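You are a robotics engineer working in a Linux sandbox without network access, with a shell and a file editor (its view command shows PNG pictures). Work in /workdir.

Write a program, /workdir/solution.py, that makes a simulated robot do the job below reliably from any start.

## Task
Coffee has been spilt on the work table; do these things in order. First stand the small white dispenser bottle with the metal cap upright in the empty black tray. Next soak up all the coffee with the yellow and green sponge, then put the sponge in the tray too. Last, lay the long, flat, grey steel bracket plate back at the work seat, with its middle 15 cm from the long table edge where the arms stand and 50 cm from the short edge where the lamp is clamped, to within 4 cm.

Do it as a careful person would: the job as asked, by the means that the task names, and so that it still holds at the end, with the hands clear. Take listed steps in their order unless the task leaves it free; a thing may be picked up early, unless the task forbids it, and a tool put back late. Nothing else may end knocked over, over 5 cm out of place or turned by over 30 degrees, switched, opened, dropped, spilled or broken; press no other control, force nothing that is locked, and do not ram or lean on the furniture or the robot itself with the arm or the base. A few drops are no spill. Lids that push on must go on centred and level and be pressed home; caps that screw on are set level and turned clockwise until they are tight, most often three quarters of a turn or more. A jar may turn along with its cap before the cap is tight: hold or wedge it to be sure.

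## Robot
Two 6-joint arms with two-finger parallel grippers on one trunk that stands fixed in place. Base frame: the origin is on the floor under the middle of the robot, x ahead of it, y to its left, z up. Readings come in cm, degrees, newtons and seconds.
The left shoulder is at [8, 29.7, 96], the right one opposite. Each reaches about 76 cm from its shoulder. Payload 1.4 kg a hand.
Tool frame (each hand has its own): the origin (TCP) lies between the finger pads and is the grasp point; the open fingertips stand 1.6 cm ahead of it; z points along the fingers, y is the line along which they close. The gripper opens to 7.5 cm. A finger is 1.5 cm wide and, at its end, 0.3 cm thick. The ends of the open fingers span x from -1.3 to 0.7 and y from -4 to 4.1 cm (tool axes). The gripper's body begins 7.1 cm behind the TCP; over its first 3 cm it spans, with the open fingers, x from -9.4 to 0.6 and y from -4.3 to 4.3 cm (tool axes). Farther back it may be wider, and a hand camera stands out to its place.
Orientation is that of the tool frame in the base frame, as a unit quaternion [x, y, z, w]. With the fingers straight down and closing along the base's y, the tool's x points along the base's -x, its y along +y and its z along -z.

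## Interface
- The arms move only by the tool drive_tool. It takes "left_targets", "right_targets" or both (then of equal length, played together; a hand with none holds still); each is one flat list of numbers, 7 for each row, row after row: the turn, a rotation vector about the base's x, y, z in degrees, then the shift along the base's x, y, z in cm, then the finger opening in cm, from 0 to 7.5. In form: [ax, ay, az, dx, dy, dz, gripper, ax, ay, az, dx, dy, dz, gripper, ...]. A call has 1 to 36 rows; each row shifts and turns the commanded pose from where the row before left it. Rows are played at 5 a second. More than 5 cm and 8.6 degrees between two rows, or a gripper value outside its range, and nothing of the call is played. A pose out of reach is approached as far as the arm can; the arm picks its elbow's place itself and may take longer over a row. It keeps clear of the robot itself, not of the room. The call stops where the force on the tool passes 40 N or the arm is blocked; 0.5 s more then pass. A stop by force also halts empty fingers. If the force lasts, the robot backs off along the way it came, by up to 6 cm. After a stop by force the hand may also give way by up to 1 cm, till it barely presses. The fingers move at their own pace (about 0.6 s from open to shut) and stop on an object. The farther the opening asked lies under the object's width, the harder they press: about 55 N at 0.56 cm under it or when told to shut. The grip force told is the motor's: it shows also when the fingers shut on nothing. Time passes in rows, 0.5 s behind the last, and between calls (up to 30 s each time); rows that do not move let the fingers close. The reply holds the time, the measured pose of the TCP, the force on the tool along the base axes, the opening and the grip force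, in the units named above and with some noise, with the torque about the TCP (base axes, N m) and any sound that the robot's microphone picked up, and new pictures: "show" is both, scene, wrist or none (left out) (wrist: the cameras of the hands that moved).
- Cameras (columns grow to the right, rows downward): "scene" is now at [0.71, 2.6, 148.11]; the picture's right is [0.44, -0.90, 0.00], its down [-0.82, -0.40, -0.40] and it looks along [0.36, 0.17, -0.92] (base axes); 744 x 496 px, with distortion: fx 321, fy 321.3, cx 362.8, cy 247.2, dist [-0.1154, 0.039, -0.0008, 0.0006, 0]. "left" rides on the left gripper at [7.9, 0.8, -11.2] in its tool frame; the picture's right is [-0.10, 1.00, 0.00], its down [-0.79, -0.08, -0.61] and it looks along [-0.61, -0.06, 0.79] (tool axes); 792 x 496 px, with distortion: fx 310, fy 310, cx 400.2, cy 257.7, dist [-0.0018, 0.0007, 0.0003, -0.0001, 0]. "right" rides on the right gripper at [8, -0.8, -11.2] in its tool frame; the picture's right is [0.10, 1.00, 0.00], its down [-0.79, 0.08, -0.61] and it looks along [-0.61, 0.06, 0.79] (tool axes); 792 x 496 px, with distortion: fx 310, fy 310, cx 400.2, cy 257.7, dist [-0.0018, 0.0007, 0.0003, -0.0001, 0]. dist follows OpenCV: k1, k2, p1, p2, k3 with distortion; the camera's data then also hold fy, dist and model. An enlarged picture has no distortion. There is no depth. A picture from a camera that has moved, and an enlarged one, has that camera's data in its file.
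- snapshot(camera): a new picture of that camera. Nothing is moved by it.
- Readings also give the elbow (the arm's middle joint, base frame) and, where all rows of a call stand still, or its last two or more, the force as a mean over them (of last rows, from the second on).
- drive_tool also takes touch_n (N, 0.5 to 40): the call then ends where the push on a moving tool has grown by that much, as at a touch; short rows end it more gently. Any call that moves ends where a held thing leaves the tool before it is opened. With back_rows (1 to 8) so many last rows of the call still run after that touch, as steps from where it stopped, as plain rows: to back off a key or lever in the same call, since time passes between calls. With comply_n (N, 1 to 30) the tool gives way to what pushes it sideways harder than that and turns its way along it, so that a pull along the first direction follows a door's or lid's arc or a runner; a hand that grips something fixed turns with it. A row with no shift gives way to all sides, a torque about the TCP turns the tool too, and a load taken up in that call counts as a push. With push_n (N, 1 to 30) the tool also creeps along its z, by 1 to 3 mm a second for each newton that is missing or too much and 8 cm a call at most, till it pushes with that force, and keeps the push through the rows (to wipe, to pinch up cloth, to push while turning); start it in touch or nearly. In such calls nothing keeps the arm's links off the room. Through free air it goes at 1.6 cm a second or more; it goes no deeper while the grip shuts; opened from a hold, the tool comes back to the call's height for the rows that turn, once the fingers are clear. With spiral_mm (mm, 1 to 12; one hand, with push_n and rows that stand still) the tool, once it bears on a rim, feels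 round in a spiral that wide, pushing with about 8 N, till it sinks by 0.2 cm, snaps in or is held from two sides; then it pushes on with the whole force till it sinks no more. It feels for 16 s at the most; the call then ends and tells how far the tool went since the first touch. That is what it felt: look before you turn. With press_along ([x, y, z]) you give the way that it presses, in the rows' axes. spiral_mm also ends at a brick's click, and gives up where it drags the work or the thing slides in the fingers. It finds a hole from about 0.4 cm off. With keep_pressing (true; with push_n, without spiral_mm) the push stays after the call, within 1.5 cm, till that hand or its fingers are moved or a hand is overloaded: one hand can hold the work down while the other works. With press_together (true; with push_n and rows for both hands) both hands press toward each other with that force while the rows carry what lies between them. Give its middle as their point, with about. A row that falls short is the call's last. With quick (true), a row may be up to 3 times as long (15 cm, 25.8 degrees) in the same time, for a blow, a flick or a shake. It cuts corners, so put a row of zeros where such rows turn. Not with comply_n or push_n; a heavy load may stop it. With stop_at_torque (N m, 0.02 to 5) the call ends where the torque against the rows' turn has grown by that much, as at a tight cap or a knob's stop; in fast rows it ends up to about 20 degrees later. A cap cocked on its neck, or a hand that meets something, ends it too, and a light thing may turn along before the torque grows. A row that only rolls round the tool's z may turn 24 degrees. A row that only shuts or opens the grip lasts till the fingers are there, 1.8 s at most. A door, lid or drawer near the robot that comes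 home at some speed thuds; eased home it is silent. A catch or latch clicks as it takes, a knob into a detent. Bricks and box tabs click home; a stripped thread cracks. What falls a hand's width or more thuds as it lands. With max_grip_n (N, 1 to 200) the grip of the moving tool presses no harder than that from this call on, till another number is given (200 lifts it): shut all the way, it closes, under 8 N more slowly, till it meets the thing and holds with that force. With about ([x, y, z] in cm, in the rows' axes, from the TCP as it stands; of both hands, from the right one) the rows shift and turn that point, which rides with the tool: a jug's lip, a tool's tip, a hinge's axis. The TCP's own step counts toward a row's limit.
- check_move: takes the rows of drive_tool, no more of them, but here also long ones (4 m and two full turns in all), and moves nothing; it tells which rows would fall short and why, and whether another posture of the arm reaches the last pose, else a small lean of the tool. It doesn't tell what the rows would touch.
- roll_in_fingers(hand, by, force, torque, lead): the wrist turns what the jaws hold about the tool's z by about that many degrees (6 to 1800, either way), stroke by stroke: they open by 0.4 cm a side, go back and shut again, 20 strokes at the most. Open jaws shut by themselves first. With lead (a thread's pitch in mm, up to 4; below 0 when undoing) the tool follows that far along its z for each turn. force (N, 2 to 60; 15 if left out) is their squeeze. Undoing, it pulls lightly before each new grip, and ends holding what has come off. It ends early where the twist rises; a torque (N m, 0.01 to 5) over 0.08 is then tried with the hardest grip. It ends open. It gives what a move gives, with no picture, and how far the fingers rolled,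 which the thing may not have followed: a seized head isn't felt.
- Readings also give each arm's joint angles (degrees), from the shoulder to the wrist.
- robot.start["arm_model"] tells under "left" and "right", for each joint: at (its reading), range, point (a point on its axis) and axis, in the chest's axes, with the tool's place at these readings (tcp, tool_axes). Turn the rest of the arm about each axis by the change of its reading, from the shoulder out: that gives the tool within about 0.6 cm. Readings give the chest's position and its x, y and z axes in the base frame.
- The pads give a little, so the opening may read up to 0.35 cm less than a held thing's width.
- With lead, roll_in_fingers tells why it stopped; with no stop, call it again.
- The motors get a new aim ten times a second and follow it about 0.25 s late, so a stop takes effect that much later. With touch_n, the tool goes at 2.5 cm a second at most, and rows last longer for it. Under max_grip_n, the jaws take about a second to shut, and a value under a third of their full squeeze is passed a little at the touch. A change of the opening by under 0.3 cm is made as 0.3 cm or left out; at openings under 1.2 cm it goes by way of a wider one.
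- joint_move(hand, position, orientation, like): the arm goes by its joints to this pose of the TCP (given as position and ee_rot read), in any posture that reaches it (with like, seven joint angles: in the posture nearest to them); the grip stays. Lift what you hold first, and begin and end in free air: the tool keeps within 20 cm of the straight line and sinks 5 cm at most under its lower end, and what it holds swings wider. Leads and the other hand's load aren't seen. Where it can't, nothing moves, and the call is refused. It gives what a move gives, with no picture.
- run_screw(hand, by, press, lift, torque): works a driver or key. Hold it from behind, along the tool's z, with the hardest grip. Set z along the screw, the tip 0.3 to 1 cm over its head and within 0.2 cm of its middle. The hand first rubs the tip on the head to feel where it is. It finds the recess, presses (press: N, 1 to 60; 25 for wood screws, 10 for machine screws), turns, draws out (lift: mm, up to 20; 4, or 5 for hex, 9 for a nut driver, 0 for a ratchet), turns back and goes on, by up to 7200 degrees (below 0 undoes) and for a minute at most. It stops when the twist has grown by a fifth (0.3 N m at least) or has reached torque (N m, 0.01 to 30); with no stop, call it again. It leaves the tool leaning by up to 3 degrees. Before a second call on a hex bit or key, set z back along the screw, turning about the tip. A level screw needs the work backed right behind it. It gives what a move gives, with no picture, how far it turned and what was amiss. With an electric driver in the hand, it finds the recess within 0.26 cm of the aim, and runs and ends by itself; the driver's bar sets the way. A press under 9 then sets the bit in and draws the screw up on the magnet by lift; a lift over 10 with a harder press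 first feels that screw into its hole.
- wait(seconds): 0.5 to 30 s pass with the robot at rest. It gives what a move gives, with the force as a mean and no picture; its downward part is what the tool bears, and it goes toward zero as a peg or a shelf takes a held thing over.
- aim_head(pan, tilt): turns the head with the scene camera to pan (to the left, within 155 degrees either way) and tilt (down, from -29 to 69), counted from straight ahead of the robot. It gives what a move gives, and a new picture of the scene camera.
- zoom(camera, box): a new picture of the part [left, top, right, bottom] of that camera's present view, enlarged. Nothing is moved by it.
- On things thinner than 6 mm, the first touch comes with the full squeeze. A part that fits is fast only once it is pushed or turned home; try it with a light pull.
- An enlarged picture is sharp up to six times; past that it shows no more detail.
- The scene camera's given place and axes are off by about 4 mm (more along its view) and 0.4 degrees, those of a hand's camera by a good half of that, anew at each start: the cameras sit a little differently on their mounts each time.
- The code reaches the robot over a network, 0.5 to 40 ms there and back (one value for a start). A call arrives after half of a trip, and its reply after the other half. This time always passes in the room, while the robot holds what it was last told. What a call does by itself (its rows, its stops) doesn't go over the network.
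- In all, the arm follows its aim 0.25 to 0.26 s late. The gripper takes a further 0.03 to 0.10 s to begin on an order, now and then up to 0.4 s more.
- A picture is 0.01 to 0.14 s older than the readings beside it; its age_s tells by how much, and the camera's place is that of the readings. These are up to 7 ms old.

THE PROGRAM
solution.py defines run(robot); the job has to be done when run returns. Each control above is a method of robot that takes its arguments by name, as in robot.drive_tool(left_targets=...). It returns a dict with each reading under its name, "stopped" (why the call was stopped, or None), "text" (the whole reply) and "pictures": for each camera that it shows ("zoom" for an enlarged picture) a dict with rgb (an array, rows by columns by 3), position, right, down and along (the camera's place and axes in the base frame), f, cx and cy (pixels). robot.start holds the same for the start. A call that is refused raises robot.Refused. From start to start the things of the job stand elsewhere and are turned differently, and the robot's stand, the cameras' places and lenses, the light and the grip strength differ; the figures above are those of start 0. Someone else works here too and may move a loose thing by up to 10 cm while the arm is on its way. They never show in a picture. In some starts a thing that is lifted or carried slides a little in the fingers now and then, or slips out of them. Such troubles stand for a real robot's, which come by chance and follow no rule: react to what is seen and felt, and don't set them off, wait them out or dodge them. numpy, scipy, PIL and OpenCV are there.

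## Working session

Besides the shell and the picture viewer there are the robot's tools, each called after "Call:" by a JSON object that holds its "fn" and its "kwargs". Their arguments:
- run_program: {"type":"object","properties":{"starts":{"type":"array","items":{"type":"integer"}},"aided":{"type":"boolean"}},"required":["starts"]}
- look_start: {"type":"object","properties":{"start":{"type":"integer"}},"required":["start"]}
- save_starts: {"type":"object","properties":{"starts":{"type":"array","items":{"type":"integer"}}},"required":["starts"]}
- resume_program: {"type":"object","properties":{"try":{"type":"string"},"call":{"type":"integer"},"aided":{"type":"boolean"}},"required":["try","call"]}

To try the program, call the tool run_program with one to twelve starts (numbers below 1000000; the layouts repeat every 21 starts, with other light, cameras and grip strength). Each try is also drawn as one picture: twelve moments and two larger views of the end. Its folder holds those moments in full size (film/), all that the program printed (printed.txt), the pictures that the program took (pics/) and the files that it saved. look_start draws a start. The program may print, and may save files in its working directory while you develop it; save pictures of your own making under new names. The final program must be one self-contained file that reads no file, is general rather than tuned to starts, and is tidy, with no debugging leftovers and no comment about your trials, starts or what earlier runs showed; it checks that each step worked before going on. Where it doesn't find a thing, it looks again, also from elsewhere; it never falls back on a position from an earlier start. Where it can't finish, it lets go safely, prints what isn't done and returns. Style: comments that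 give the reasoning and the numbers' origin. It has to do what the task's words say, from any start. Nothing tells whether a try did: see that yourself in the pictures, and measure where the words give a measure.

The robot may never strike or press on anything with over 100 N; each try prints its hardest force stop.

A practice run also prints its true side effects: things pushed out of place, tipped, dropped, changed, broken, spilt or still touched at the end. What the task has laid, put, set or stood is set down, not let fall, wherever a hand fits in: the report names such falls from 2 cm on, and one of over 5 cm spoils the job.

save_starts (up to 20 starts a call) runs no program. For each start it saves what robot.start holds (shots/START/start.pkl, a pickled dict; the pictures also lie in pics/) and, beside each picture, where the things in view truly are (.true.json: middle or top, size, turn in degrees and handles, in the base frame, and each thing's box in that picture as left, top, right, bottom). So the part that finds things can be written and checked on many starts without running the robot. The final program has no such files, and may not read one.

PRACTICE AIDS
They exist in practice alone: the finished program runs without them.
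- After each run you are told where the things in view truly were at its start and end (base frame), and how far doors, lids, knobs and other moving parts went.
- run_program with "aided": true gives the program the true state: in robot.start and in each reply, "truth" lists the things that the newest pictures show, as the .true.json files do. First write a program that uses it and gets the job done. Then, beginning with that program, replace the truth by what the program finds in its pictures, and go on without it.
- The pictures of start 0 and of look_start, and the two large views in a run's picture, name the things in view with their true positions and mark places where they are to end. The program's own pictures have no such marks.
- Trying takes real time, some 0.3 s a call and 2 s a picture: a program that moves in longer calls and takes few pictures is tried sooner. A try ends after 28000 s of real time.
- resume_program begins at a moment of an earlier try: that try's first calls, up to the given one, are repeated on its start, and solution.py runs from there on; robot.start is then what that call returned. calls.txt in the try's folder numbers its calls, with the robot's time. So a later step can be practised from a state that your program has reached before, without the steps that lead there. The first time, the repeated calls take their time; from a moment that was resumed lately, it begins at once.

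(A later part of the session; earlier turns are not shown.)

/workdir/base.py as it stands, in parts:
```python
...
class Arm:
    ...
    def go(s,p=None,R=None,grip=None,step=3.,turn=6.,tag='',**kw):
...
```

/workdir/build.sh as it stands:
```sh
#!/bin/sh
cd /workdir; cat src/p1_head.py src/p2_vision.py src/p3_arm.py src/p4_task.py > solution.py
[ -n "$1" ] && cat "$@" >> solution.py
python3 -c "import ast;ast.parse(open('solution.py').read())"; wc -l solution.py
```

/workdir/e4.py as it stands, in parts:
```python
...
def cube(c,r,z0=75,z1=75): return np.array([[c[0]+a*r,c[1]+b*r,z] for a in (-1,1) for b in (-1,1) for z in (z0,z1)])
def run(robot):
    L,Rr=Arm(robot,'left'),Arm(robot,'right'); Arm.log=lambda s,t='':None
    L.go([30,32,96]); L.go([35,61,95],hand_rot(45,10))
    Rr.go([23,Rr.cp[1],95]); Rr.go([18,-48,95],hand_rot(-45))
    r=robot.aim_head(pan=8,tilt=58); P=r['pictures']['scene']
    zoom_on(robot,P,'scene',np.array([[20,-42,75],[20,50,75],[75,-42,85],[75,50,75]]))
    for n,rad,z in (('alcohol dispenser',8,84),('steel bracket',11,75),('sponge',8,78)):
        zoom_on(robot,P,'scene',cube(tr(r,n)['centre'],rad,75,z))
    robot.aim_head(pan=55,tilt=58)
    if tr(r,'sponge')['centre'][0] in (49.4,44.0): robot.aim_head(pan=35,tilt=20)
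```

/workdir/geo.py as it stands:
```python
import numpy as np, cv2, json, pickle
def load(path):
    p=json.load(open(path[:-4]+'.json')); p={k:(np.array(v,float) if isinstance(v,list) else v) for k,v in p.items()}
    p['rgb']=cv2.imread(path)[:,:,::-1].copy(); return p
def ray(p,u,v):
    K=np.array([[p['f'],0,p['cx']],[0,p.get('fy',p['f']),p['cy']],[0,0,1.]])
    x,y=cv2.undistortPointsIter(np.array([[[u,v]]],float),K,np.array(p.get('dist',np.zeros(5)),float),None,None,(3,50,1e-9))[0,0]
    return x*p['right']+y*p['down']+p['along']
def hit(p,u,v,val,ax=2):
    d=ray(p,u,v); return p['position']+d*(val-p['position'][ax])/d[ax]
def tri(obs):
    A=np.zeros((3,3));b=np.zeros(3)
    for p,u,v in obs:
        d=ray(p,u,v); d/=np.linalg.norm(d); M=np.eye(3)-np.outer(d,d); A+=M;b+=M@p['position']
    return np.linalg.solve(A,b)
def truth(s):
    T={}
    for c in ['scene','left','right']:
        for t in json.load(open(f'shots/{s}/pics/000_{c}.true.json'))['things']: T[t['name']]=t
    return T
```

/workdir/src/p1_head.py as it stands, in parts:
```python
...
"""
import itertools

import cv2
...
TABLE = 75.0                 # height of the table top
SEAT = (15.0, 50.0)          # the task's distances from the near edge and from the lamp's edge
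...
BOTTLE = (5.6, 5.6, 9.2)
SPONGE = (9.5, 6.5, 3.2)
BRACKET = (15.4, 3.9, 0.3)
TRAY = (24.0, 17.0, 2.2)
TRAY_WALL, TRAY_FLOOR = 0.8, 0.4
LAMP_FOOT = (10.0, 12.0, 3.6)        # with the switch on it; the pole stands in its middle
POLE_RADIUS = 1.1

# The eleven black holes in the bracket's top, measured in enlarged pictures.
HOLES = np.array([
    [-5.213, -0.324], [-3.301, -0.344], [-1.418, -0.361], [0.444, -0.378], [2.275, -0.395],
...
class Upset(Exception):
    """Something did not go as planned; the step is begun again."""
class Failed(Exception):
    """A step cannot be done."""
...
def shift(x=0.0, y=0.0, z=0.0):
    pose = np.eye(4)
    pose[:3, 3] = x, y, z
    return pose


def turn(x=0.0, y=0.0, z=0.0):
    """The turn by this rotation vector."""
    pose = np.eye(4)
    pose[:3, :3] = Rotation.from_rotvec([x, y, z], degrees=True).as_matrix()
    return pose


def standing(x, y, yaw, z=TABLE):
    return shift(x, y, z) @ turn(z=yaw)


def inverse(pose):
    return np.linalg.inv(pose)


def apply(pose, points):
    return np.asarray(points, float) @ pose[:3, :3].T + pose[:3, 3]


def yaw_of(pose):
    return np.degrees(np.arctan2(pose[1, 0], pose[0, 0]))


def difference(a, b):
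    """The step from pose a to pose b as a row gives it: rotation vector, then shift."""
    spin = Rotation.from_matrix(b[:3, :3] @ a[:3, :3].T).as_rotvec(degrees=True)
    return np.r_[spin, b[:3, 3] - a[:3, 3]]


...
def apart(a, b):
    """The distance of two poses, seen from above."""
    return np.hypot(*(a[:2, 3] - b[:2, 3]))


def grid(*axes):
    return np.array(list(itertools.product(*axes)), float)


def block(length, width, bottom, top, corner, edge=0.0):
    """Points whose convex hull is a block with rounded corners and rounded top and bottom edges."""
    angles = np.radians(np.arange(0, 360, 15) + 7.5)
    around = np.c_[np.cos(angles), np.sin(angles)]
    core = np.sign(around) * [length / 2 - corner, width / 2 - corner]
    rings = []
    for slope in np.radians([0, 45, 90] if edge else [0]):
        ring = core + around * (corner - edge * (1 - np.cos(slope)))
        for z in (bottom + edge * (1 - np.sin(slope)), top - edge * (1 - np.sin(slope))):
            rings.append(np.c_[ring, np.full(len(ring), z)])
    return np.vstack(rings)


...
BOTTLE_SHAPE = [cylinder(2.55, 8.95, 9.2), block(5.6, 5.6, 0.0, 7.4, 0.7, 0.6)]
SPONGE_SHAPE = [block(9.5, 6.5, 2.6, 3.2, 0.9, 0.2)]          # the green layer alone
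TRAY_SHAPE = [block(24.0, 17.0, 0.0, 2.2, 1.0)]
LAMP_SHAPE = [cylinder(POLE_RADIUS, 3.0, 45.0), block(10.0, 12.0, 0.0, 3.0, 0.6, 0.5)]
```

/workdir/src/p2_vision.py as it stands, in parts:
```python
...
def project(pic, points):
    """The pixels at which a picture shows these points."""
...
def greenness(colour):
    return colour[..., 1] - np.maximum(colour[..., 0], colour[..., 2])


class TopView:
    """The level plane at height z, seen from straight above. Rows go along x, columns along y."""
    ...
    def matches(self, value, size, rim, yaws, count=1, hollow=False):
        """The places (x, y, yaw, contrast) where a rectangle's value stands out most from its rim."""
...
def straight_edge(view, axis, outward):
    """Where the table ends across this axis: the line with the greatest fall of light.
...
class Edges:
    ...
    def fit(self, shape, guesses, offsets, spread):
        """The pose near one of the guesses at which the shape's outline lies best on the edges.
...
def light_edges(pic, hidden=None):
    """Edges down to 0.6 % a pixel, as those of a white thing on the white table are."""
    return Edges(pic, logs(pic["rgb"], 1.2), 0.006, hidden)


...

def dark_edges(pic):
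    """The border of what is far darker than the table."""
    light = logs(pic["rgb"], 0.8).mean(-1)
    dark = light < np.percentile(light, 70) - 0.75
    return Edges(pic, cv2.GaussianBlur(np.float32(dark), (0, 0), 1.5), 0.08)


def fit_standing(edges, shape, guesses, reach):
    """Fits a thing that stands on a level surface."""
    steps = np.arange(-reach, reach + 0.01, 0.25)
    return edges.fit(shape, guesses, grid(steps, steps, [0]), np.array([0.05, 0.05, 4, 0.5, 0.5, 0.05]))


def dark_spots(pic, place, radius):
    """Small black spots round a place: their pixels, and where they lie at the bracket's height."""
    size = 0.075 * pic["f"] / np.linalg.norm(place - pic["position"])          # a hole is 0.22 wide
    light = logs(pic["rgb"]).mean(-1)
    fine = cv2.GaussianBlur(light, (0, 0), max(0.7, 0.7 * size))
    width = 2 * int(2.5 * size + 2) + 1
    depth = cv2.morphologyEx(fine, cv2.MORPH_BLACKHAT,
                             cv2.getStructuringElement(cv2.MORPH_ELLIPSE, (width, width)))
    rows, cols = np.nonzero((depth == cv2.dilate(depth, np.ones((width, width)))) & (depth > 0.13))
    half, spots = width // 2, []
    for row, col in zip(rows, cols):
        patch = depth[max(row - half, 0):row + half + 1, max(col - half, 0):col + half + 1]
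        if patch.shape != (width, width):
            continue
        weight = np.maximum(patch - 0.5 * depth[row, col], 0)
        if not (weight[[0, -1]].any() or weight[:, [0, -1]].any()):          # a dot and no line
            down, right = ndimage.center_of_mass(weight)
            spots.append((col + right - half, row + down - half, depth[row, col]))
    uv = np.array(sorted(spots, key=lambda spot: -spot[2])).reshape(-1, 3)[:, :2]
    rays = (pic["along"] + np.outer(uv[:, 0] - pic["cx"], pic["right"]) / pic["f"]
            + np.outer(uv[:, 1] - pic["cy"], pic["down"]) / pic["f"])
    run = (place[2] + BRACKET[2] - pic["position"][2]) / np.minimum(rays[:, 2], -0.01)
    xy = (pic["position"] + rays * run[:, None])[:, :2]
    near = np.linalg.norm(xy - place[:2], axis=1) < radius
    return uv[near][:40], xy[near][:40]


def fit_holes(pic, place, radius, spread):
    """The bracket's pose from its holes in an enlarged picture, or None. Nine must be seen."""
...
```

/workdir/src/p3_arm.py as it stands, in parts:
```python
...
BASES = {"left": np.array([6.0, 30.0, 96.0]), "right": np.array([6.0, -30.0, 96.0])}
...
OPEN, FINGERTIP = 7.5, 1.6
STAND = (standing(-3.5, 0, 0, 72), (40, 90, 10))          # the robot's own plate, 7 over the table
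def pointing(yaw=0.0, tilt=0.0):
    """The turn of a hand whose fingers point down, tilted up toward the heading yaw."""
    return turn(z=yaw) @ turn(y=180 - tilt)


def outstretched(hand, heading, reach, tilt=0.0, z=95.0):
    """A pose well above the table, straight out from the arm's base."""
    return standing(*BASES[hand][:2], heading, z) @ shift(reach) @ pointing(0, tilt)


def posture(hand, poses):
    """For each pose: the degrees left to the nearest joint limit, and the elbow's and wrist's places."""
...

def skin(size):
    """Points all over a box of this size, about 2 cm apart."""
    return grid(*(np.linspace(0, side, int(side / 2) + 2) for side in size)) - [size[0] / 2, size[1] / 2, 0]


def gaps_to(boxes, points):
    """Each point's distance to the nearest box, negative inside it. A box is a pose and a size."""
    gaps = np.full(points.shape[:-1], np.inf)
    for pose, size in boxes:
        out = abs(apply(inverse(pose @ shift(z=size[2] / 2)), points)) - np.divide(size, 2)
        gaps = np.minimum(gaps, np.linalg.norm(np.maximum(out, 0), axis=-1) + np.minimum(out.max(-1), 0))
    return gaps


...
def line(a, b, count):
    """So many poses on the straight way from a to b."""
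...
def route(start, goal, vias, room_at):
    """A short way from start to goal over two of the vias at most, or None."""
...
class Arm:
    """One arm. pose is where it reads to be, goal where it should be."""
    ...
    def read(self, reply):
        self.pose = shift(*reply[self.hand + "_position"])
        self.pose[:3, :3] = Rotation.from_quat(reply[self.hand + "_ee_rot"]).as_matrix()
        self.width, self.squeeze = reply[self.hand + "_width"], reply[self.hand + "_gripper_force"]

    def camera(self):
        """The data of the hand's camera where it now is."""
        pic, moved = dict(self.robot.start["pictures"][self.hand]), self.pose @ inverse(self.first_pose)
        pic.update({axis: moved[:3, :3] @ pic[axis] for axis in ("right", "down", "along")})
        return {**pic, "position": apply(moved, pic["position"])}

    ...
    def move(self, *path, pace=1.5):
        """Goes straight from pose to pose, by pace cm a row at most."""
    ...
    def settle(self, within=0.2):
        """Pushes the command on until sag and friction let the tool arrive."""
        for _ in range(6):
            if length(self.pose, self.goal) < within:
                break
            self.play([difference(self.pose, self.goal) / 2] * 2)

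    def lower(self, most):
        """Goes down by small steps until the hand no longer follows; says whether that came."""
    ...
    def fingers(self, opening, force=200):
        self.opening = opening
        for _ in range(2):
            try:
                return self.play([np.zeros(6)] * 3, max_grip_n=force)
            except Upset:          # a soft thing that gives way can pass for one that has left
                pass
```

```bash
cd /workdir; python3 - <<'E'
s=open('src/p2_vision.py').read()
a=s.index('def fit_standing'); b=s.index('def dark_spots')
s=s[:a]+s[b:]
s=s.replace('''def dark_edges(pic):''','''def dark_edges(pic, hidden=None):''').replace('''cv2.GaussianBlur(np.float32(dark), (0, 0), 1.5), 0.08)''','''cv2.GaussianBlur(np.float32(dark), (0, 0), 1.5), 0.08, hidden)''')
s+='''

def covered(pic, parts):
    """The pixels that these convex clouds of points cover."""
    mask = np.zeros(pic["rgb"].shape[:2], np.uint8)
    for points in parts:
        cv2.fillConvexPoly(mask, cv2.convexHull(np.int32(project(pic, points))), 1)
    return mask > 0


def behind_gripper(pic, tool, opening):
    """The pixels of a hand's picture that its own fingers and their rail hide."""
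    finger = np.vstack([grid([-1.3, 0.9], [-0.2, 0.6], [1.8]), grid([-4, 1.2], [-0.3, 2.5], [-5, -7.5])])
    finger[:, 1] += opening / 2
    rail = grid([-4, 1.0], [-5, 5], [-5.3, -9.5])
    return covered(pic, [apply(tool, part) for part in (finger, finger * [1, -1, 1], rail)])


class View:
    """What one camera sees from where it now is; area is the part of the table to search."""

    def __init__(self, robot, camera, pic, area):
        self.robot, self.camera, self.pic, self.area = robot, camera, pic, area
        # How far a thing may seem turned and shifted; the hands' cameras are off by degrees.
        self.spread = np.array([0.3, 0.3, 4, 0.5, 0.5, 0.2] if camera == "scene" else [3, 3, 4, 1, 1, 0.7])

    def enlarged(self, points):
        uv, size = project(self.pic, points), np.array(self.pic["rgb"].shape[1::-1])
        low = np.clip(uv.min(0), 0, size - 40)
        box = [int(side) for side in (*low, *np.clip(uv.max(0), low + 40, size))]
        return self.robot.zoom(camera=self.camera, box=box)["pictures"]["zoom"]

    def close_up(self, name, pose, margin):
        length, width, height = SIZES[name]
        return self.enlarged(apply(pose, skin((length + 2 * margin, width + 2 * margin, height))))

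    @functools.cached_property
    def overview(self):
        return self.enlarged(grid(self.area[:2], self.area[2:], [TABLE, TABLE + 9]))

    def from_above(self, height=0.0):
        return TopView(self.overview, self.area, 0.25, TABLE + height)

    def confirm(self, name, pic, guess, turns, reach, hidden=None):
        """The thing's pose near the guess, if the picture bears it out; else None."""
        if name == "bracket":
            return fit_holes(pic, guess[:3, 3], 9 + reach, self.spread * [1, 1, 1, 2, 2, 2])
        shape, edges = {"bottle": (BOTTLE_SHAPE, light_edges), "sponge": (SPONGE_SHAPE, green_edges),
                        "tray": (TRAY_SHAPE, dark_edges)}[name]
        steps = np.arange(-reach, reach + 0.01, 0.25)
        heights = [0] if self.camera == "scene" else [-0.6, 0, 0.6]
        pose, support = edges(pic, hidden).fit(shape, [guess @ turn(z=by) for by in turns],
                                               grid(steps, steps, heights), self.spread)
        LOG("  fit", name, self.camera, round(support, 2))
        return pose if support > 0.5 else None

    def tray(self):
        """A black rim."""
        top = self.from_above(TRAY[2])
        for x, y, yaw, _ in top.matches(np.clip(-top.light, 0, 1.2), TRAY[:2], 0.8, range(0, 180, 3), 2, True):
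            yield self.confirm("tray", self.overview, standing(x, y, yaw), (-2, 0, 2), 1)

    def sponge(self):
        """A green rectangle."""
        top = self.from_above(SPONGE[2])
        for x, y, yaw, _ in top.matches(np.clip(greenness(top.colour), 0, 0.3), SPONGE[:2], 1, range(0, 180, 10), 2):
            guess = standing(x, y, yaw)
            yield self.confirm("sponge", self.close_up("sponge", guess, 4), guess, (-5, 0, 5), 1)

    def bottle(self):
        """A pale blue disc at the cap's height, with the white body's outline under it."""
        top = self.from_above(BOTTLE[2])
        pale = (np.ptp(top.colour, axis=-1) < 0.4) & (top.light > -0.8)
        blue = np.clip(top.colour[..., 1:].mean(-1) - top.colour[..., 0], 0, 0.2)
        for x, y, _, _ in top.matches(np.where(pale, blue, 0), (3.4, 3.4), 1.3, (0, 45), 4):
            guess = standing(x, y, 0)
            yield self.confirm("bottle", self.close_up("bottle", guess, 5), guess, range(0, 90, 6), 1.5)

    def bracket(self):
        """A bar a little bluer than the table, with the bracket's pattern of holes."""
        top = self.from_above()
        pale = ndimage.binary_erosion((np.ptp(top.colour, axis=-1) < 0.25) & (top.light > -0.6), iterations=2)
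        blue = np.clip(top.colour[..., 2] - top.colour[..., 0], -0.03, 0.08)
        for x, y, yaw, _ in top.matches(np.where(pale, blue, 0), (13, 3.2), 1, range(0, 180, 6), 6):
            guess = standing(x, y, yaw)
            yield self.confirm("bracket", self.close_up("bracket", guess, 4), guess, (), 3)

    def lamp(self):
        """A pole on a foot, somewhere along the right edge; the foot's middle is 3 cm from the edge."""
        guesses = [standing(x, self.area[2] + 3, 0) for x in np.arange(*self.area[:2], 4)]
        offsets = grid(np.arange(-2, 2, 0.25), np.arange(-2, 2, 0.25), [0])
        pose, support = light_edges(self.overview).fit(LAMP_SHAPE, guesses, offsets, self.spread / [1, 1, 4, 1, 1, 1])
        LOG("  fit lamp", round(support, 2))
        yield pose if support > 0.35 else None
'''
open('src/p2_vision.py','w').write(s)
s=open('src/p1_head.py').read()
s=s.replace("import itertools\n","import functools\nimport itertools\n")
s=s.replace("POLE_RADIUS = 1.1\n",'POLE_RADIUS = 1.1\nSIZES = {"bottle": BOTTLE, "sponge": SPONGE, "bracket": BRACKET, "tray": TRAY, "lamp": LAMP_FOOT}\nLOG = print\n')
s=s.replace('''def block(''','''def skin(size):
    """Points all over a box of this size, about 2 cm apart."""
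    return grid(*(np.linspace(0, side, int(side / 2) + 2) for side in size)) - [size[0] / 2, size[1] / 2, 0]


def block(''')
open('src/p1_head.py','w').write(s)
s=open('src/p3_arm.py').read()
a=s.index('def skin'); b=s.index('def gaps_to'); s=s[:a]+s[b:]
open('src/p3_arm.py','w').write(s)
E
cat > src/p4_task.py <<'E'


# ------------------------------------------------------------------------------------- the job

LIFT = 4.0          # things are carried this high: over the tray's rim, but with no way to fall
HOVER = 9.0         # a grip begins and ends this far back along the fingers
TRIES = 8           # for each step

# For each thing: the opening before the grip, the opening asked in the grip, and its force.
# The sponge is held by a fixed squeeze of 2.5 cm (about 9 N); shut on, it would pop out.
HOLD = {"bottle": (OPEN, 0.0, 35), "sponge": (OPEN, 4.0, 200), "bracket": (6.2, 0.0, 50)}


def grips(name):
    """The tool's poses in the thing's frame that grip it, each with a cost; upright is best."""
    for tilt in range(0, 51, 5 if name == "bottle" else 10):
        tip = apply(pointing(0, tilt), [0.7, 0, FINGERTIP])          # the fingers' lowest corner
        if name == "bottle":          # by the body's flat sides, above its centre of mass
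            for yaw, skew in itertools.product((0, 90, 180, 270), (0, -10, 10)):
                yield shift(z=5) @ pointing(yaw + skew, tilt), abs(tilt - 15) / 40 + abs(skew) / 12
        else:          # across the width; the tips just over the table, or on it for the thin plate
            place = shift(z=0.7 - tip[2]) if name == "sponge" else shift(-tip[0], 0, -tip[2])
            for yaw in (0, 180):
                yield turn(z=yaw) @ place @ pointing(0, tilt), tilt / 40


def approach(grip):
    """The poses of a hand that comes to a grip or leaves it, with or without the thing."""
    return [grip, shift(z=LIFT) @ grip, *(grip @ shift(z=-back) for back in (HOVER / 2, HOVER))]


def level(pose):
    """The pose with its seeming tilt taken out."""
    return standing(*pose[:2, 3], yaw_of(pose), pose[2, 3])


class Job:
    def __init__(self, robot):
        self.robot = robot
        self.arms = {hand: Arm(robot, hand) for hand in BASES}
        self.things = {}          # the last seen pose of each thing
        self.near = self.right = self.seat = self.area = self.scene = self.head = None
        self.arm = self.held = self.grip = None          # who holds what, and the tool's pose in its frame

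    # ----------------------------------------------------------------------------- moving about

    def obstacles(self, but=None):
        boxes = [(pose, SIZES[name]) for name, pose in self.things.items() if name not in (but, "tray")]
        if "lamp" in self.things:
            boxes.append((self.things["lamp"], (2 * POLE_RADIUS, 2 * POLE_RADIUS, 60)))
        if "tray" in self.things:
            for side in (-0.5, 0.5):
                boxes += [(self.things["tray"] @ shift(x=side * (TRAY[0] - TRAY_WALL)), (TRAY_WALL, *TRAY[1:])),
                          (self.things["tray"] @ shift(y=side * (TRAY[1] - TRAY_WALL)), (TRAY[0], TRAY_WALL, TRAY[2]))]
        return boxes

    def room(self, arm, poses):
        """The arm's room at these poses, with what it holds. An empty hand keeps over the small tools."""
        if arm is self.arm:
            load = apply(inverse(self.grip), skin(SIZES[self.held]))
            return room(arm.hand, poses, arm.width, self.obstacles(self.held), load)
        clutter = (standing(60, 40, 0), (100, 200, 3.0))
        return room(arm.hand, poses, arm.opening, [*self.obstacles(), clutter])

    def travel(self, arm, goal):
        """Goes round what is in the way. A load stays at its height, an empty hand may rise."""
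        laden = arm is self.arm
        rises = [0] if laden else [0, 7]
        vias = [shift(*by) @ pose for pose in line(arm.goal, goal, 5)
                for by in grid([-14, -7, 0, 7], [-7, 0, 7], rises)]
        if not laden:
            vias += [outstretched(arm.hand, *at) for at in grid(range(-60, 61, 15), [21])]
        way = route(arm.goal, goal, vias, lambda poses: self.room(arm, poses))
        if way is None:
            raise Upset("the %s hand has no free way" % arm.hand)
        arm.move(*way, pace=1.5 if laden else 3.0)

    def park(self):
        """Takes the hands out of the scene camera's way, to the two sides."""
        for hand, pose in (("right", outstretched("right", -50, 21)), ("left", outstretched("left", 47, 42, 10))):
            if length(self.arms[hand].goal, pose) > 0.1:
                self.travel(self.arms[hand], pose)

    # ---------------------------------------------------------------------------------- looking

    def turn_head(self, pan=8, tilt=58):
        """The scene camera's view; by default all of the work area lies in it."""
        if self.head != (pan, tilt):
            self.head, self.scene = (pan, tilt), self.robot.aim_head(pan=pan, tilt=tilt)["pictures"]["scene"]
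        return View(self.robot, "scene", self.scene, self.area)

    def table_edge(self, heads, area, axis):
        for head in heads:
            ends, fall = straight_edge(TopView(self.turn_head(*head).pic, area, 0.25), axis, -1)
            LOG("edge", axis, ends.round(1).tolist(), round(fall, 2))
            if fall > 0.2:
                return ends[:, axis].mean()
        raise Failed("an edge of the table is not to be seen")

    def measure_table(self):
        """Finds the two edges and with them the work seat."""
        right, left = self.arms["right"], self.arms["left"]
        # The lamp's place is not known yet. Drawn in along itself first, the arm swings inside it.
        x, y, _ = right.pose[:3, 3] - BASES["right"]
        right.move(outstretched("right", np.degrees(np.arctan2(y, x)), 21), pace=3)
        # The stand may hide the near edge. It shows to the stand's left once the upper arm leans forward.
        left.move(shift(z=95 - left.goal[2, 3]) @ left.goal, outstretched("left", 0, 52, 25), pace=3)
        self.near = self.table_edge([(70, 60), (50, 62), (85, 55)], (5, 32, 54, 92), 0)
        self.park()
        self.right = self.table_edge([(8, 58), (-15, 58), (-30, 50)], (26, 90, -50, -12), 1)
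        self.seat = standing(self.near + SEAT[0], self.right + SEAT[1], 0)
        self.area = (self.near - 2, 78, self.right, 52)          # as far as the arms reach
        LOG("seat", self.seat[:2, 3].round(1))

    def viewpoints(self):
        """The scene camera in three directions, then each hand's camera from over the table."""
        for head in ((8, 58), (-12, 52), (25, 52)):
            yield self.turn_head(*head)
        for hand, heading in (("left", -15), ("right", 35)):
            arm = self.arms[hand]
            self.travel(arm, outstretched(hand, heading, 42, 45, 112))
            yield View(self.robot, hand, arm.camera(), self.area)
            self.park()

    def survey(self, *names):
        """Finds these things anew."""
        self.park()
        missing = list(names)
        for view in self.viewpoints():
            for name in missing[:]:
                pose = next((pose for pose in getattr(view, name)() if pose is not None), None)
                if pose is not None:
                    self.things[name] = standing(*pose[:2, 3], yaw_of(pose))
                    missing.remove(name)
                    LOG("found", name, pose[:3, 3].round(1), round(yaw_of(pose)))
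            if not missing:
                return self.park()
        raise Failed("not to be found: " + ", ".join(missing))

    def sight(self, arm, name, guess, reach):
        """The thing's pose as the hand's camera sees it, in the frame of the readings, or None."""
        view = View(self.robot, arm.hand, arm.camera(), None)
        pic = view.close_up(name, guess, reach + 0.5)
        pose = view.confirm(name, pic, guess, (-4, 0, 4), reach, behind_gripper(pic, arm.pose, arm.width))
        if pose is not None:
            LOG("  sight", difference(guess, pose).round(1))
        return pose if pose is not None and length(pose, guess) < reach + 2 else None

    # --------------------------------------------------------------------------------- planning

    def places(self, name, poses, merits):
        """Of these places, those where the thing fits, with its room there added to their merit."""
        gaps = gaps_to([STAND, *self.obstacles(name)], np.array([apply(pose, skin(SIZES[name])) for pose in poses])).min(1)
        return [(pose, merit + min(gap, 3)) for pose, merit, gap in zip(poses, merits, gaps) if gap > 0.7]

    def destinations(self, name):
        """The places where the thing is to go. Far less wanted: stops on the way, to change the grip."""
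        if name == "bracket":
            aim, spots = self.seat, grid([-1.5, 0, 1.5], [-1.5, 0, 1.5], range(0, 360, 10))
            merits = -np.hypot(spots[:, 0], spots[:, 1])
        else:          # the bottle takes one end of the tray and leaves the other to the sponge
            aim = self.things["tray"] @ shift(z=TRAY_FLOOR)
            along = [-6.5, -5.5, 5.5, 6.5] if name == "bottle" else np.arange(-7, 7.1, 1)
            spots = grid(along, [-2, 0, 2], range(0, 360, 15))
            merits = np.zeros(len(spots))
            if name == "bottle":
                ends = apply(aim, spots * [1, 0, 0])
                merits = 0.5 * abs(spots[:, 0]) + 0.05 * np.linalg.norm(ends - BASES["left"], axis=1)
        return (self.places(name, [aim @ standing(*spot, 0) for spot in spots], merits)
                + self.stops(name, aim))

    def stops(self, name, aim):
        """Free places on the bare strip along the near edge; the nearer to the aim, the better."""
        poses = [standing(self.near + x, self.right + y, yaw)
                 for x, y, yaw in grid([12, 18, 24], range(20, 67, 6), range(0, 360, 30))]
        return self.places(name, poses, [-20 - apart(pose, aim) / 10 for pose in poses])

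    def best_place(self, arm, name, grip, places):
        """The merit and pose of the best place that the arm reaches with this grip."""
        hands = np.array([pose for pose, _ in places]) @ grip
        merits = np.array([merit for _, merit in places])
        ways = [hands, shift(z=LIFT) @ hands, hands @ shift(z=-HOVER / 2), hands @ shift(z=-HOVER)]
        reached = np.min([posture(arm.hand, way)[0] for way in ways], axis=0) > 3
        if not reached.any():
            return -np.inf, None
        rooms = np.min([room(arm.hand, way[reached], HOLD[name][0], self.obstacles(name)) for way in ways], axis=0)
        slack = posture(arm.hand, hands[reached])[0]
        merits = np.where(rooms > 0.5, merits[reached] + np.minimum(rooms, 3) + np.minimum(slack, 30) / 40, -np.inf)
        return merits.max(), places[np.nonzero(reached)[0][merits.argmax()]][0]

    def best_grip(self, name, places):
        """The arm and grip that take the thing and bring it to one of the places with most room."""
        takes = []
        for arm, (grip, cost) in itertools.product(self.arms.values(), grips(name)):
            has = room(arm.hand, approach(self.things[name] @ grip), HOLD[name][0], self.obstacles(name)).min()
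            if has > 0.3:
                takes.append((1.5 * min(has, 3.5) - cost, arm, grip))
        takes.sort(key=lambda take: -take[0])
        plans = [(merit + self.best_place(arm, name, grip, places)[0], arm, grip) for merit, arm, grip in takes[:24]]
        merit, arm, grip = max(plans, key=lambda plan: plan[0], default=(-np.inf, None, None))
        if merit == -np.inf:
            raise Failed("no hand has room to take the " + name)
        return arm, grip

    # ---------------------------------------------------------------------------------- handling

    def take(self, name, arm, grip):
        """Grips the thing and lifts it. The hand's camera checks its place at each step of the way in."""
        wide, narrow, force = HOLD[name]
        pose = self.things[name]
        arm.opening = wide
        self.travel(arm, pose @ grip @ shift(z=-HOVER))
        for back in (6.0, 3.0, 1.0 if name == "bracket" else 0.0, None):
            pose = self.sight(arm, name, pose, 2.5 if back == 6.0 else 1.0)
            if pose is None:
                raise Upset("the %s is no longer where it was" % name)
            if back is not None:
                arm.move(pose @ grip @ shift(z=-back), pace=1.0)
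                arm.settle()
            LOG("  at", back, difference(arm.pose, pose @ grip).round(2))
        if name == "bracket":
            arm.move(pose @ grip, pace=0.5)
            touched = arm.lower(1.6)
            arm.move(shift(z=-0.4) @ arm.goal)
            LOG("  down", touched, difference(arm.pose, pose @ grip).round(2))
        arm.fingers(narrow, force)
        LOG("  shut", arm.width, arm.squeeze)
        self.arm, self.held, self.grip = arm, name, inverse(level(pose)) @ arm.pose
        self.grip[2, 3] += pose[2, 3] - TABLE          # so that a level thing at TABLE just touches
        self.check_hold()
        lifted = shift(z=LIFT) @ arm.pose
        arm.move(shift(z=LIFT / 2) @ arm.pose, lifted, pace=0.7)
        arm.settle(0.4)
        self.check_hold()

    def check_hold(self):
        arm, name = self.arm, self.held
        LOG("  hold", arm.width, arm.squeeze)
        if not (arm.squeeze > 3 if name == "sponge" else abs(arm.width - SIZES[name][1]) < 0.7):
            raise Upset("the %s is not in the fingers" % name)

    def put(self):
        """Carries what is held to its place and sets it down."""
        arm, name = self.arm, self.held
        merit, place = self.best_place(arm, name, self.grip, self.destinations(name))
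        if merit == -np.inf:
            raise Upset("there is no place for the " + name)
        LOG("put", name, place[:3, 3].round(1), round(yaw_of(place)), round(merit, 1))
        self.travel(arm, shift(z=LIFT) @ place @ self.grip)
        arm.settle(0.3)
        self.check_hold()
        self.things[name] = place
        arm.move(shift(z=0.4) @ place @ self.grip, pace=0.7)
        self.let_go()

    def let_go(self):
        """Lowers the hand until what it holds is borne, opens it and backs away."""
        arm, name = self.arm, self.held
        touched = arm.lower(3.2)
        LOG("  lowered", touched, arm.pose[2, 3] - self.grip[2, 3])
        arm.fingers(HOLD[name][0])
        self.arm = self.held = None
        arm.move(arm.pose @ shift(z=-HOVER), pace=1.0)

    def recover(self):
        """After an upset: sets down what may be held, and takes the hands up and away."""
        if self.held:
            arm = self.arm
            arm.move(shift(z=min(TABLE + 1 + self.grip[2, 3] - arm.pose[2, 3], 0)) @ arm.goal, pace=0.7)
            self.let_go()
        for arm in self.arms.values():
            if self.room(arm, [arm.pose])[0] < 1:
                arm.move(arm.pose @ shift(z=-HOVER / 2), pace=1.0)

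    # ------------------------------------------------------------------------------------ steps

    def in_place(self, name):
        if name == "bracket":
            return apart(self.things[name], self.seat) < 2.3
        corners = apply(inverse(self.things["tray"]) @ self.things[name], skin(SIZES[name]))
        return (abs(corners[:, :2]) < np.divide(TRAY[:2], 2)).all()

    def bring(self, name):
        """One go at bringing a thing to its place; says whether it already is there."""
        self.survey("tray", "bottle", "sponge", "bracket")
        if self.in_place(name):
            return True
        self.take(name, *self.best_grip(name, self.destinations(name)))
        self.put()
        return False

    def repeat(self, step, *arguments):
        """Does a step until it finds itself done."""
        for _ in range(TRIES):
            try:
                if step(*arguments):
                    return
            except Upset as upset:
                print("Beginning the step again:", upset)
                self.recover()
        raise Failed("too many tries")
E
cat > t_plan.py <<'E'
import sys,time,pickle
exec(''.join(open(f'src/{f}.py').read() for f in ('p1_head','p2_vision','p3_arm','p4_task')))
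from geo import truth
def setup(s):
    class R: start=pickle.load(open(f'shots/{s}/start.pkl','rb'))
    J=Job(R); T=truth(s); gl=T['stained table front']['top']; J.near,J.right=gl[0]-11,gl[1]-47; J.seat=standing(J.near+15,J.right+50,0)
    J.things['lamp']=standing(J.near+31,J.right+3,0)
    for n,k,d in (('bottle','alcohol dispenser',0),('tray','black parts tray',0),('bracket','steel bracket',90)):
        if k in T: J.things[n]=standing(*T[k]['centre'][:2],T[k]['yaw']+d)
    if 'sponge' in T:
        c=np.array(T['sponge']['corners']); e=max((c[0]-c[3],c[0]-c[1]),key=np.linalg.norm); J.things['sponge']=standing(*T['sponge']['centre'][:2],np.degrees(np.arctan2(e[1],e[0])))
    for a in J.arms.values():
        def mv(*p,pace=0,a=a): a.goal=a.pose=p[-1]; J.n.append(len(p))
        a.move=mv
    J.n=[]; J.arms['right'].goal=outstretched('right',-50,21); J.park()
    return J
def tl(g): return round(np.degrees(np.arccos(-g[2,2])))
def sim(J,name):
    out=''
    for hop in range(3):
        t0=time.time(); J.n=[]
        D=J.destinations(name); arm,g=J.best_grip(name,D); has=room(arm.hand,approach(J.things[name]@g),HOLD[name][0],J.obstacles(name)).min()
        arm.opening=HOLD[name][0]; J.travel(arm,J.things[name]@g@shift(z=-HOVER)); arm.goal=shift(z=LIFT)@J.things[name]@g; J.arm,J.held,J.grip=arm,name,g; arm.width=SIZES[name][1]
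        m,p=J.best_place(arm,name,g,D); J.travel(arm,shift(z=LIFT)@p@g); J.things[name]=p; J.arm=J.held=None; arm.goal=p@g@shift(z=-HOVER); J.park()
        h2=room(arm.hand,approach(p@g),HOLD[name][0],J.obstacles(name)).min(); gp=gaps_to(J.obstacles(name),apply(p,skin(SIZES[name]))).min()
        out+=f'{name[:3]} {arm.hand[0]}{tl(g)} {has:.1f}/{h2:.1f}/{gp:.1f} {"".join(map(str,J.n))} {time.time()-t0:.0f}s | '
        if J.in_place(name): break
    return out
if __name__=='__main__':
  for s in range(21):
    J=setup(s)
    if len(J.things)<5: J=setup(s+21) if s<19 else J
    o=''
    for n in ('bottle','sponge','bracket'):
        try: o+=sim(J,n)
        except Exception as e: o+=f'{n} FAIL {e!r} | '; J.arm=J.held=None
    print(s,o,flush=True)
E
python3 t_plan.py
```

```text
0 bot l45 3.1/3.1/2.9 111 1s | spo l0 4.6/1.3/2.9 111 0s | bra l10 4.2/5.1/3.7 131 0s | 
1 bot l30 5.9/3.9/2.9 111 1s | spo l0 3.5/1.4/2.9 111 0s | bra l10 4.0/4.3/3.9 111 0s | 
2 bot r15 1.9/3.8/2.9 311 1s | spo l40 1.1/0.6/1.8 131 0s | bra r20 3.7/4.0/7.9 111 0s | 
3 bot r25 1.3/3.9/2.9 133 1s | spo l30 5.6/3.0/2.0 111 0s | bra l0 5.1/4.6/11.8 111 0s | 
4 bot r30 4.6/3.9/2.9 111 1s | spo l30 5.6/3.0/1.9 111 0s | bra l10 5.3/2.0/3.3 111 0s | 
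5 bot r35 2.6/3.9/2.9 311 1s | spo l30 5.6/3.0/1.9 131 1s | bracket FAIL Upset('the right hand has no free way') | 
6 bot r20 5.2/2.4/2.9 111 1s | spo l40 3.1/1.3/2.9 111 0s | bra r0 6.8/4.3/9.3 111 0s | 
7 bottle FAIL Upset('the right hand has no free way') | spo l30 5.6/3.0/3.3 1131 1s | bra r0 3.8/5.0/7.3 111 0s | 
8 bot r30 7.2/2.5/2.9 111 1s | spo l0 7.1/1.3/2.9 111 0s | bra l10 5.7/2.3/3.5 111 0s | 
9 bot l40 4.9/4.0/2.9 111 1s | spo l30 5.6/3.0/1.9 111 0s | bra l0 5.8/4.8/5.0 111 0s | 
10 bot r35 1.5/3.9/2.9 311 1s | spo l10 4.9/1.4/2.9 111 0s | bra l20 7.1/5.5/3.8 131 0s | 
11 bot r45 4.0/3.4/2.9 311 1s | spo l40 2.7/1.3/2.9 111 0s | bra r30 4.9/4.9/3.5 131 0s | 
12 bot r50 1.5/3.6/2.9 113 1s | spo l20 7.8/1.4/2.9 111 0s | bra l0 3.8/7.6/7.0 111 0s | 
13 bot l20 3.6/3.9/2.9 111 1s | spo l10 3.1/1.4/2.9 111 0s | bra l0 4.9/2.9/3.6 111 0s | 
14 bot r50 3.2/2.8/2.3 311 1s | spo l30 5.6/1.1/2.9 111 0s | bra r0 6.0/3.0/13.3 111 0s | 
15 bot l30 5.9/3.9/2.9 111 1s | spo l0 8.3/1.3/2.9 111 0s | bra l10 4.2/3.0/3.3 111 0s | 
16 bot l25 4.1/3.9/2.9 111 1s | spo l30 2.3/1.4/2.9 133 1s | bra r0 4.3/2.9/8.3 111 0s | 
17 bot l45 4.1/3.1/2.9 111 1s | spo l0 8.3/1.3/2.9 111 0s | bra l0 5.3/3.2/3.9 131 0s | 
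18 bot l20 4.3/3.9/2.9 111 1s | spo l0 5.9/1.4/2.9 131 1s | bra l0 4.3/3.0/2.5 111 0s | 
19 bot r30 1.2/2.5/2.9 111 0s | spo l30 5.6/1.4/2.9 111 0s | bra l20 6.4/7.1/9.7 111 0s | 
20 bot r50 3.2/2.8/2.3 111 0s | spo l50 0.5/0.6/1.0 131 0s | bra r30 4.9/4.9/5.6 111 0s | 
```

```bash
cd /workdir; cat >> src/p2_vision.py <<'E'

    def puddle(self):
        """The points of the largest brown patch and of the drops round it."""
        top = self.from_above()
        red, green, blue = np.moveaxis(top.colour, -1, 0)
        brown = top.seen & (red - green > 0.22) & (green - blue > 0.2)
        patches, count = ndimage.label(brown)
        if count:
            largest = patches == 1 + np.bincount(patches.ravel())[1:].argmax()
            if largest.sum() * top.cell ** 2 > 10:          # cm², more than a tool's handle
                spots = top.xy[brown & (ndimage.distance_transform_edt(~largest) * top.cell < 4)]
                yield np.c_[spots, np.full(len(spots), TABLE)]
E
python3 - <<'E'
s=open('/workdir/src/p4_task.py').read()
s=s.replace('''                pose = next((pose for pose in getattr(view, name)() if pose is not None), None)
                if pose is not None:
                    self.things[name] = standing(*pose[:2, 3], yaw_of(pose))
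                    missing.remove(name)
                    LOG("found", name, pose[:3, 3].round(1), round(yaw_of(pose)))
''','''                found = next((found for found in getattr(view, name)() if found is not None), None)
                if found is None:
                    continue
                missing.remove(name)
                if name == "puddle":
                    self.spill = found
                else:
                    self.things[name] = standing(*found[:2, 3], yaw_of(found))
                    LOG("found", name, found[:3, 3].round(1), round(yaw_of(found)))
''')
s=s.replace('''        self.near = self.right = self.seat = self.area = self.scene = self.head = None
''','''        self.near = self.right = self.seat = self.area = self.scene = self.head = None
        self.spill = None          # the points of the table that the coffee covered
''')
s=s.replace('''    def repeat(self, step''','''    def lanes(self, spots):
        """The tool's way that sweeps the sponge over these spots, broadside on and lane by lane."""
        plans = []
        for yaw in range(0, 360, 15):
            frame = standing(*spots.mean(0)[:2], yaw)
            across, along, _ = apply(inverse(frame), spots).T
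            half = max(np.ptp(across) / 2 - SPONGE[0] / 2 + 2.2, 0)          # 2.2 cm past the rim
            middles = across.min() + np.ptp(across) / 2 + np.linspace(-half, half, int(np.ceil(half / 2.8)) + 1)
            way, rooms, swept = [], [], np.zeros(len(spots), bool)
            for number, middle in enumerate(middles):
                ends = along[abs(across - middle) < SPONGE[0] / 2]
                for stop in np.linspace(ends.min() - 1, ends.max() + 1, 9)[::(-1) ** number] if len(ends) else ():
                    # Where the tray or the bracket is near, the lane swerves round it.
                    swerves = middle + np.array(sorted(np.arange(-3, 3.1, 0.5), key=abs))
                    poses = [frame @ shift(side, stop) @ self.grip for side in swerves]
                    has = self.room(self.arm, poses)
                    if has.max() > 1:
                        first = (has > 1).argmax()
                        way.append(poses[first])
                        rooms.append(has[first])
                        swept |= ((abs(across - swerves[first]) < SPONGE[0] / 2 - 1)
                                  & (abs(along - stop) < SPONGE[1] / 2 - 1))
            links = [pose for a, b in zip(way, way[1:]) for pose in line(a, b, 5)]
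            if links and self.room(self.arm, links).min() > 0.3:
                ease = min(posture(self.arm.hand, np.array(way))[0].min(), 60) / 30
                plans.append((100 * swept.mean() + np.minimum(rooms, 3).mean() + ease - len(middles), way, swept.mean(), yaw, len(middles), min(rooms)))
        if not plans:
            raise Upset("there is no room to wipe")
        LOG("lanes", max(plans, key=lambda plan: plan[0])[2:])
        return max(plans, key=lambda plan: plan[0])[1]

    def sweep(self, spots):
        """Wipes over the spots, there and back, and lifts the sponge again."""
        arm, way = self.arm, self.lanes(spots)
        self.travel(arm, shift(z=LIFT) @ way[0])
        arm.settle(0.4)
        arm.move(shift(z=-0.9) @ way[0], pace=0.7)          # the soft arm makes about 5 N of that
        for leg in (way, way[::-1]):
            arm.move(*(shift(z=-0.9) @ pose for pose in leg), pace=0.8)
            LOG("  swept", difference(leg[-1], arm.pose).round(1))
            self.check_hold()
        arm.move(shift(z=LIFT) @ way[0], pace=0.7)
        arm.settle(0.4)

    def stains(self):
        """How brown the table now is where the coffee was, with the sponge held aside."""
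        aside = standing(self.seat[0, 3] + 2, self.spill[:, 1].max() + 12, 0, TABLE + LIFT)
        poses = [aside @ shift(x) @ turn(z=yaw) @ self.grip for x, yaw in grid([0, 5, 10], range(0, 360, 15))]
        rooms = np.minimum(self.room(self.arm, poses), 3) - [length(self.arm.goal, pose) / 30 for pose in poses]
        self.travel(self.arm, poses[rooms.argmax()])
        low, high = self.spill.min(0) - 3, self.spill.max(0) + 3
        area = (low[0], high[0], low[1], high[1])
        top = TopView(self.turn_head().enlarged(grid(area[:2], area[2:], [TABLE])), area, 0.25)
        return top.xy, top.colour[..., 0] - top.colour[..., 2]

    def wipe(self):
        """One go at soaking up the coffee; says whether it is gone."""
        self.survey("tray", "bottle", "sponge", "bracket")
        middle = self.spill.mean(0)
        places = [(standing(*middle[:2], yaw), 0.0) for yaw in range(0, 360, 15)]
        self.take("sponge", *self.best_grip("sponge", places))
        before = None
        for _ in range(3):
            self.sweep(self.spill)
            xy, brown = self.stains()
            LOG("brown", np.percentile(brown, [50, 90, 99, 100]).round(2), before is not None and np.percentile(before - brown, [1, 50, 99, 100]).round(2))
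            before = brown
        return True

    def repeat(self, step''')
s+='''

def run(robot):
    job = Job(robot)
    job.measure_table()
    job.survey("lamp", "puddle")
    job.repeat(job.bring, "bottle")
    job.repeat(job.wipe)
    job.put()
    job.repeat(job.bring, "sponge")
    job.repeat(job.bring, "bracket")
'''
open('/workdir/src/p4_task.py','w').write(s)
E
./build.sh
```

```text
1063 solution.py
```

Call:
{"fn": "run_program", "kwargs": {"starts": [0], "aided": true}}

```text
start 0: the program ran to its end; ended at 328 s after 178 calls; force stops 0; side effects: none; picture: runs/009_start0/film.png
truly, at the start (base frame, cm): alcohol dispenser middle [48.8, -15.7, 79.6], turned 11.0 degrees; parts tray top [54.4, 10.7, 75.4], turned -8.0 degrees; sponge middle [49.4, 39.6, 76.6]; steel bracket middle [38.4, -9.6, 75.1], turned -165.0 degrees; stained table front top [30.0, 17.0, 75.0], turned -90.0 degrees; lamp switch middle [47.5, -23.6, 78.2], turned to 12.0 degrees (shut -12.0, open 12.0); pliers middle [34.9, 47.8, 75.8], turned -178.0 degrees; black parts tray middle [54.4, 10.7, 76.1], turned -8.0 degrees; keyboard flat lead middle [36.7, 59.6, 77.7], turned to -0.1 degrees (shut -25.0, open 150.0); keyboard flat lead end middle [42.0, 61.4, 78.3], turned to -0.0 degrees (shut -25.0, open 150.0)
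truly, at the end (base frame, cm): alcohol dispenser middle [59.5, 8.9, 80.0], turned 79.0 degrees; parts tray top [54.0, 11.8, 75.4], turned -8.0 degrees; sponge middle [49.7, 12.1, 77.0]; steel bracket middle [34.6, 20.3, 75.1], turned -39.0 degrees; stained table front top [30.0, 17.0, 75.0], turned -90.0 degrees; keyboard flat lead middle [36.7, 59.6, 77.7], turned to -0.1 degrees (shut -25.0, open 150.0); keyboard flat lead end middle [42.0, 61.4, 78.3], turned to -0.0 degrees (shut -25.0, open 150.0); big flat screwdriver middle [36.3, 76.0, 77.0], turned 65.0 degrees; pliers middle [34.9, 47.8, 75.8], turned -178.0 degrees; laptop top case middle [37.1, 74.0, 75.6], turned -90.0 degrees; new laptop keyboard middle [40.2, 74.3, 75.6], turned -90.0 degrees; steel pry tool middle [50.4, 70.6, 75.4], turned -92.0 degrees; silicone repair mat middle [45.7, 73.3, 75.4], turned -90.0 degrees; tweezers arm middle [57.1, 65.4, 76.1], turned to -0.0 degrees (shut 0.0, open 3.0); steel tweezers middle [57.0, 64.9, 75.6], turned -94.0 degrees; black plastic strip middle [52.2, 76.8, 75.7], turned -106.0 degrees
truly, parts that move: lamp switch turns from -12 (shut) to 12 (open) degrees: 12 at the start, 12 to 12 on the way, 12 at the end; keyboard flat lead turns from -25 (shut) to 150 (open) degrees: -0.1 at the start, -0.1 to -0.1 on the way, -0.1 at the end; keyboard flat lead end turns from -25 (shut) to 150 (open) degrees: -0 at the start, -0 to -0 on the way, -0 at the end; tweezers arm turns from 0 (shut) to 3 (open) degrees: -0 at the start, -0 to -0 on the way, -0 at the end
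ttle scene 0.93
found bottle [59.6  8.4 75.3] 79
  fit sponge scene 0.96
found sponge [49.1 39.1 74.9] 1
found bracket [38.3 -9.9 74.8] -74
  fit sponge left 0.98
  sight [ 0.2 -0.3 -2.6  0.6  0.9 -0.4]
  at 6.0 [-0.03 -0.16 -0.1   0.11  0.02 -5.83]
  fit sponge left 0.98
  sight [ 0.  -0.   0.  -0.2  0.   0.1]
  at 3.0 [ 0.02 -0.06 -0.07 -0.03 -0.02 -2.81]
  fit sponge left 0.97
  sight [ 0.1 -0.  -0.  -0.   0.  -0. ]
  at 0.0 [-0.01  0.15  0.38  0.   -0.01  0.01]
  fit sponge left 0.95
  sight [-0.3  0.8 -0.3 -0.  -0.  -0.1]
  at None [-0.34  0.92  0.12 -0.01 -0.04 -0.07]
  shut 3.94 9.8
  hold 3.94 9.8
  hold 3.94 9.2
lanes (np.float64(1.0), 345, 3, np.float64(3.0221072367900534))
  swept [-4.7  2.1 -0.3 -1.  -2.1 -0.3]
  hold 3.94 9.4
  swept [ 2.8 -2.9 -0.5  1.2  1.1 -0.2]
  hold 3.94 9.4
brown [0.01 0.03 0.28 0.34] False
lanes (np.float64(1.0), 345, 3, np.float64(3.0221072367900534))
  swept [-2.  -0.1 -0.5  0.1 -1.1 -0.4]
  hold 3.94 9.8
  swept [ 2.7 -2.6 -0.4  1.1  0.9 -0.2]
  hold 3.94 9.2
brown [0.01 0.03 0.28 0.34] [-0.01  0.    0.01  0.02]
lanes (np.float64(1.0), 345, 3, np.float64(3.0221072367900534))
  swept [-2.   0.2 -0.5 -0.1 -1.  -0.4]
  hold 3.94 10.2
  swept [ 2.1 -1.6 -0.6  0.6  0.7 -0.2]
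  hold 3.94 9.3
brown [0.01 0.03 0.28 0.33] [-0.01  0.    0.01  0.02]
put sponge [49.5 11.7 75.4] -98 5.1
  hold 3.94 9.6
  lowered True 75.1
  fit tray scene 0.74
found tray [53.9 11.2 75. ] 172
  fit bottle scene 0.91
found bottle [59.2  8.5 75.3] 79
  fit sponge scene 0.93
found sponge [49.6 11.8 75. ] 86
found bracket [38.3 -9.9 74.8] -74
  fit tray scene 0.74
found tray [53.9 11.2 75. ] 172
  fit bottle scene 0.92
found bottle [59.2  8.5 75.4] 79
  fit sponge scene 0.94
found sponge [49.6 11.8 75. ] 86
found bracket [38.3 -9.9 74.8] -74
  sight [-1.1 -0.6 -2.9  0.4 -0.7 -0. ]
  at 6.0 [-0.11 -0.14  0.27  0.38 -1.13 -5.85]
  sight [-0.1 -0.2  0.   0.  -0.   0.1]
  at 3.0 [-0.13 -0.16 -0.16  0.25 -0.59 -2.77]
  sight [ 0.   0.  -0.  -0.1  0.1 -0.1]
  at 1.0 [-0.02 -0.16  0.06  0.14 -0.17 -0.83]
  sight [ 0.2 -0.2 -0.  -0.   0.  -0. ]
  at None [ 0.18 -0.36  0.06  0.1  -0.16 -0.84]
  down True [-0.21 -0.48  0.06  0.15 -0.16 -0.29]
  shut 3.6 54.7
  hold 3.6 54.7
  hold 3.6 54.2
put bracket [34.6 20.4 75. ] 50 6.8
  hold 3.6 54.7
  lowered True 74.69
  fit tray scene 0.74
found tray [53.9 11.2 75. ] 172
  fit bottle scene 0.92
found bottle [59.2  8.5 75.3] 78
  fit sponge scene 0.93
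found sponge [49.6 11.8 75. ] 86
found bracket [34.6 20.1 74.7] 53
```

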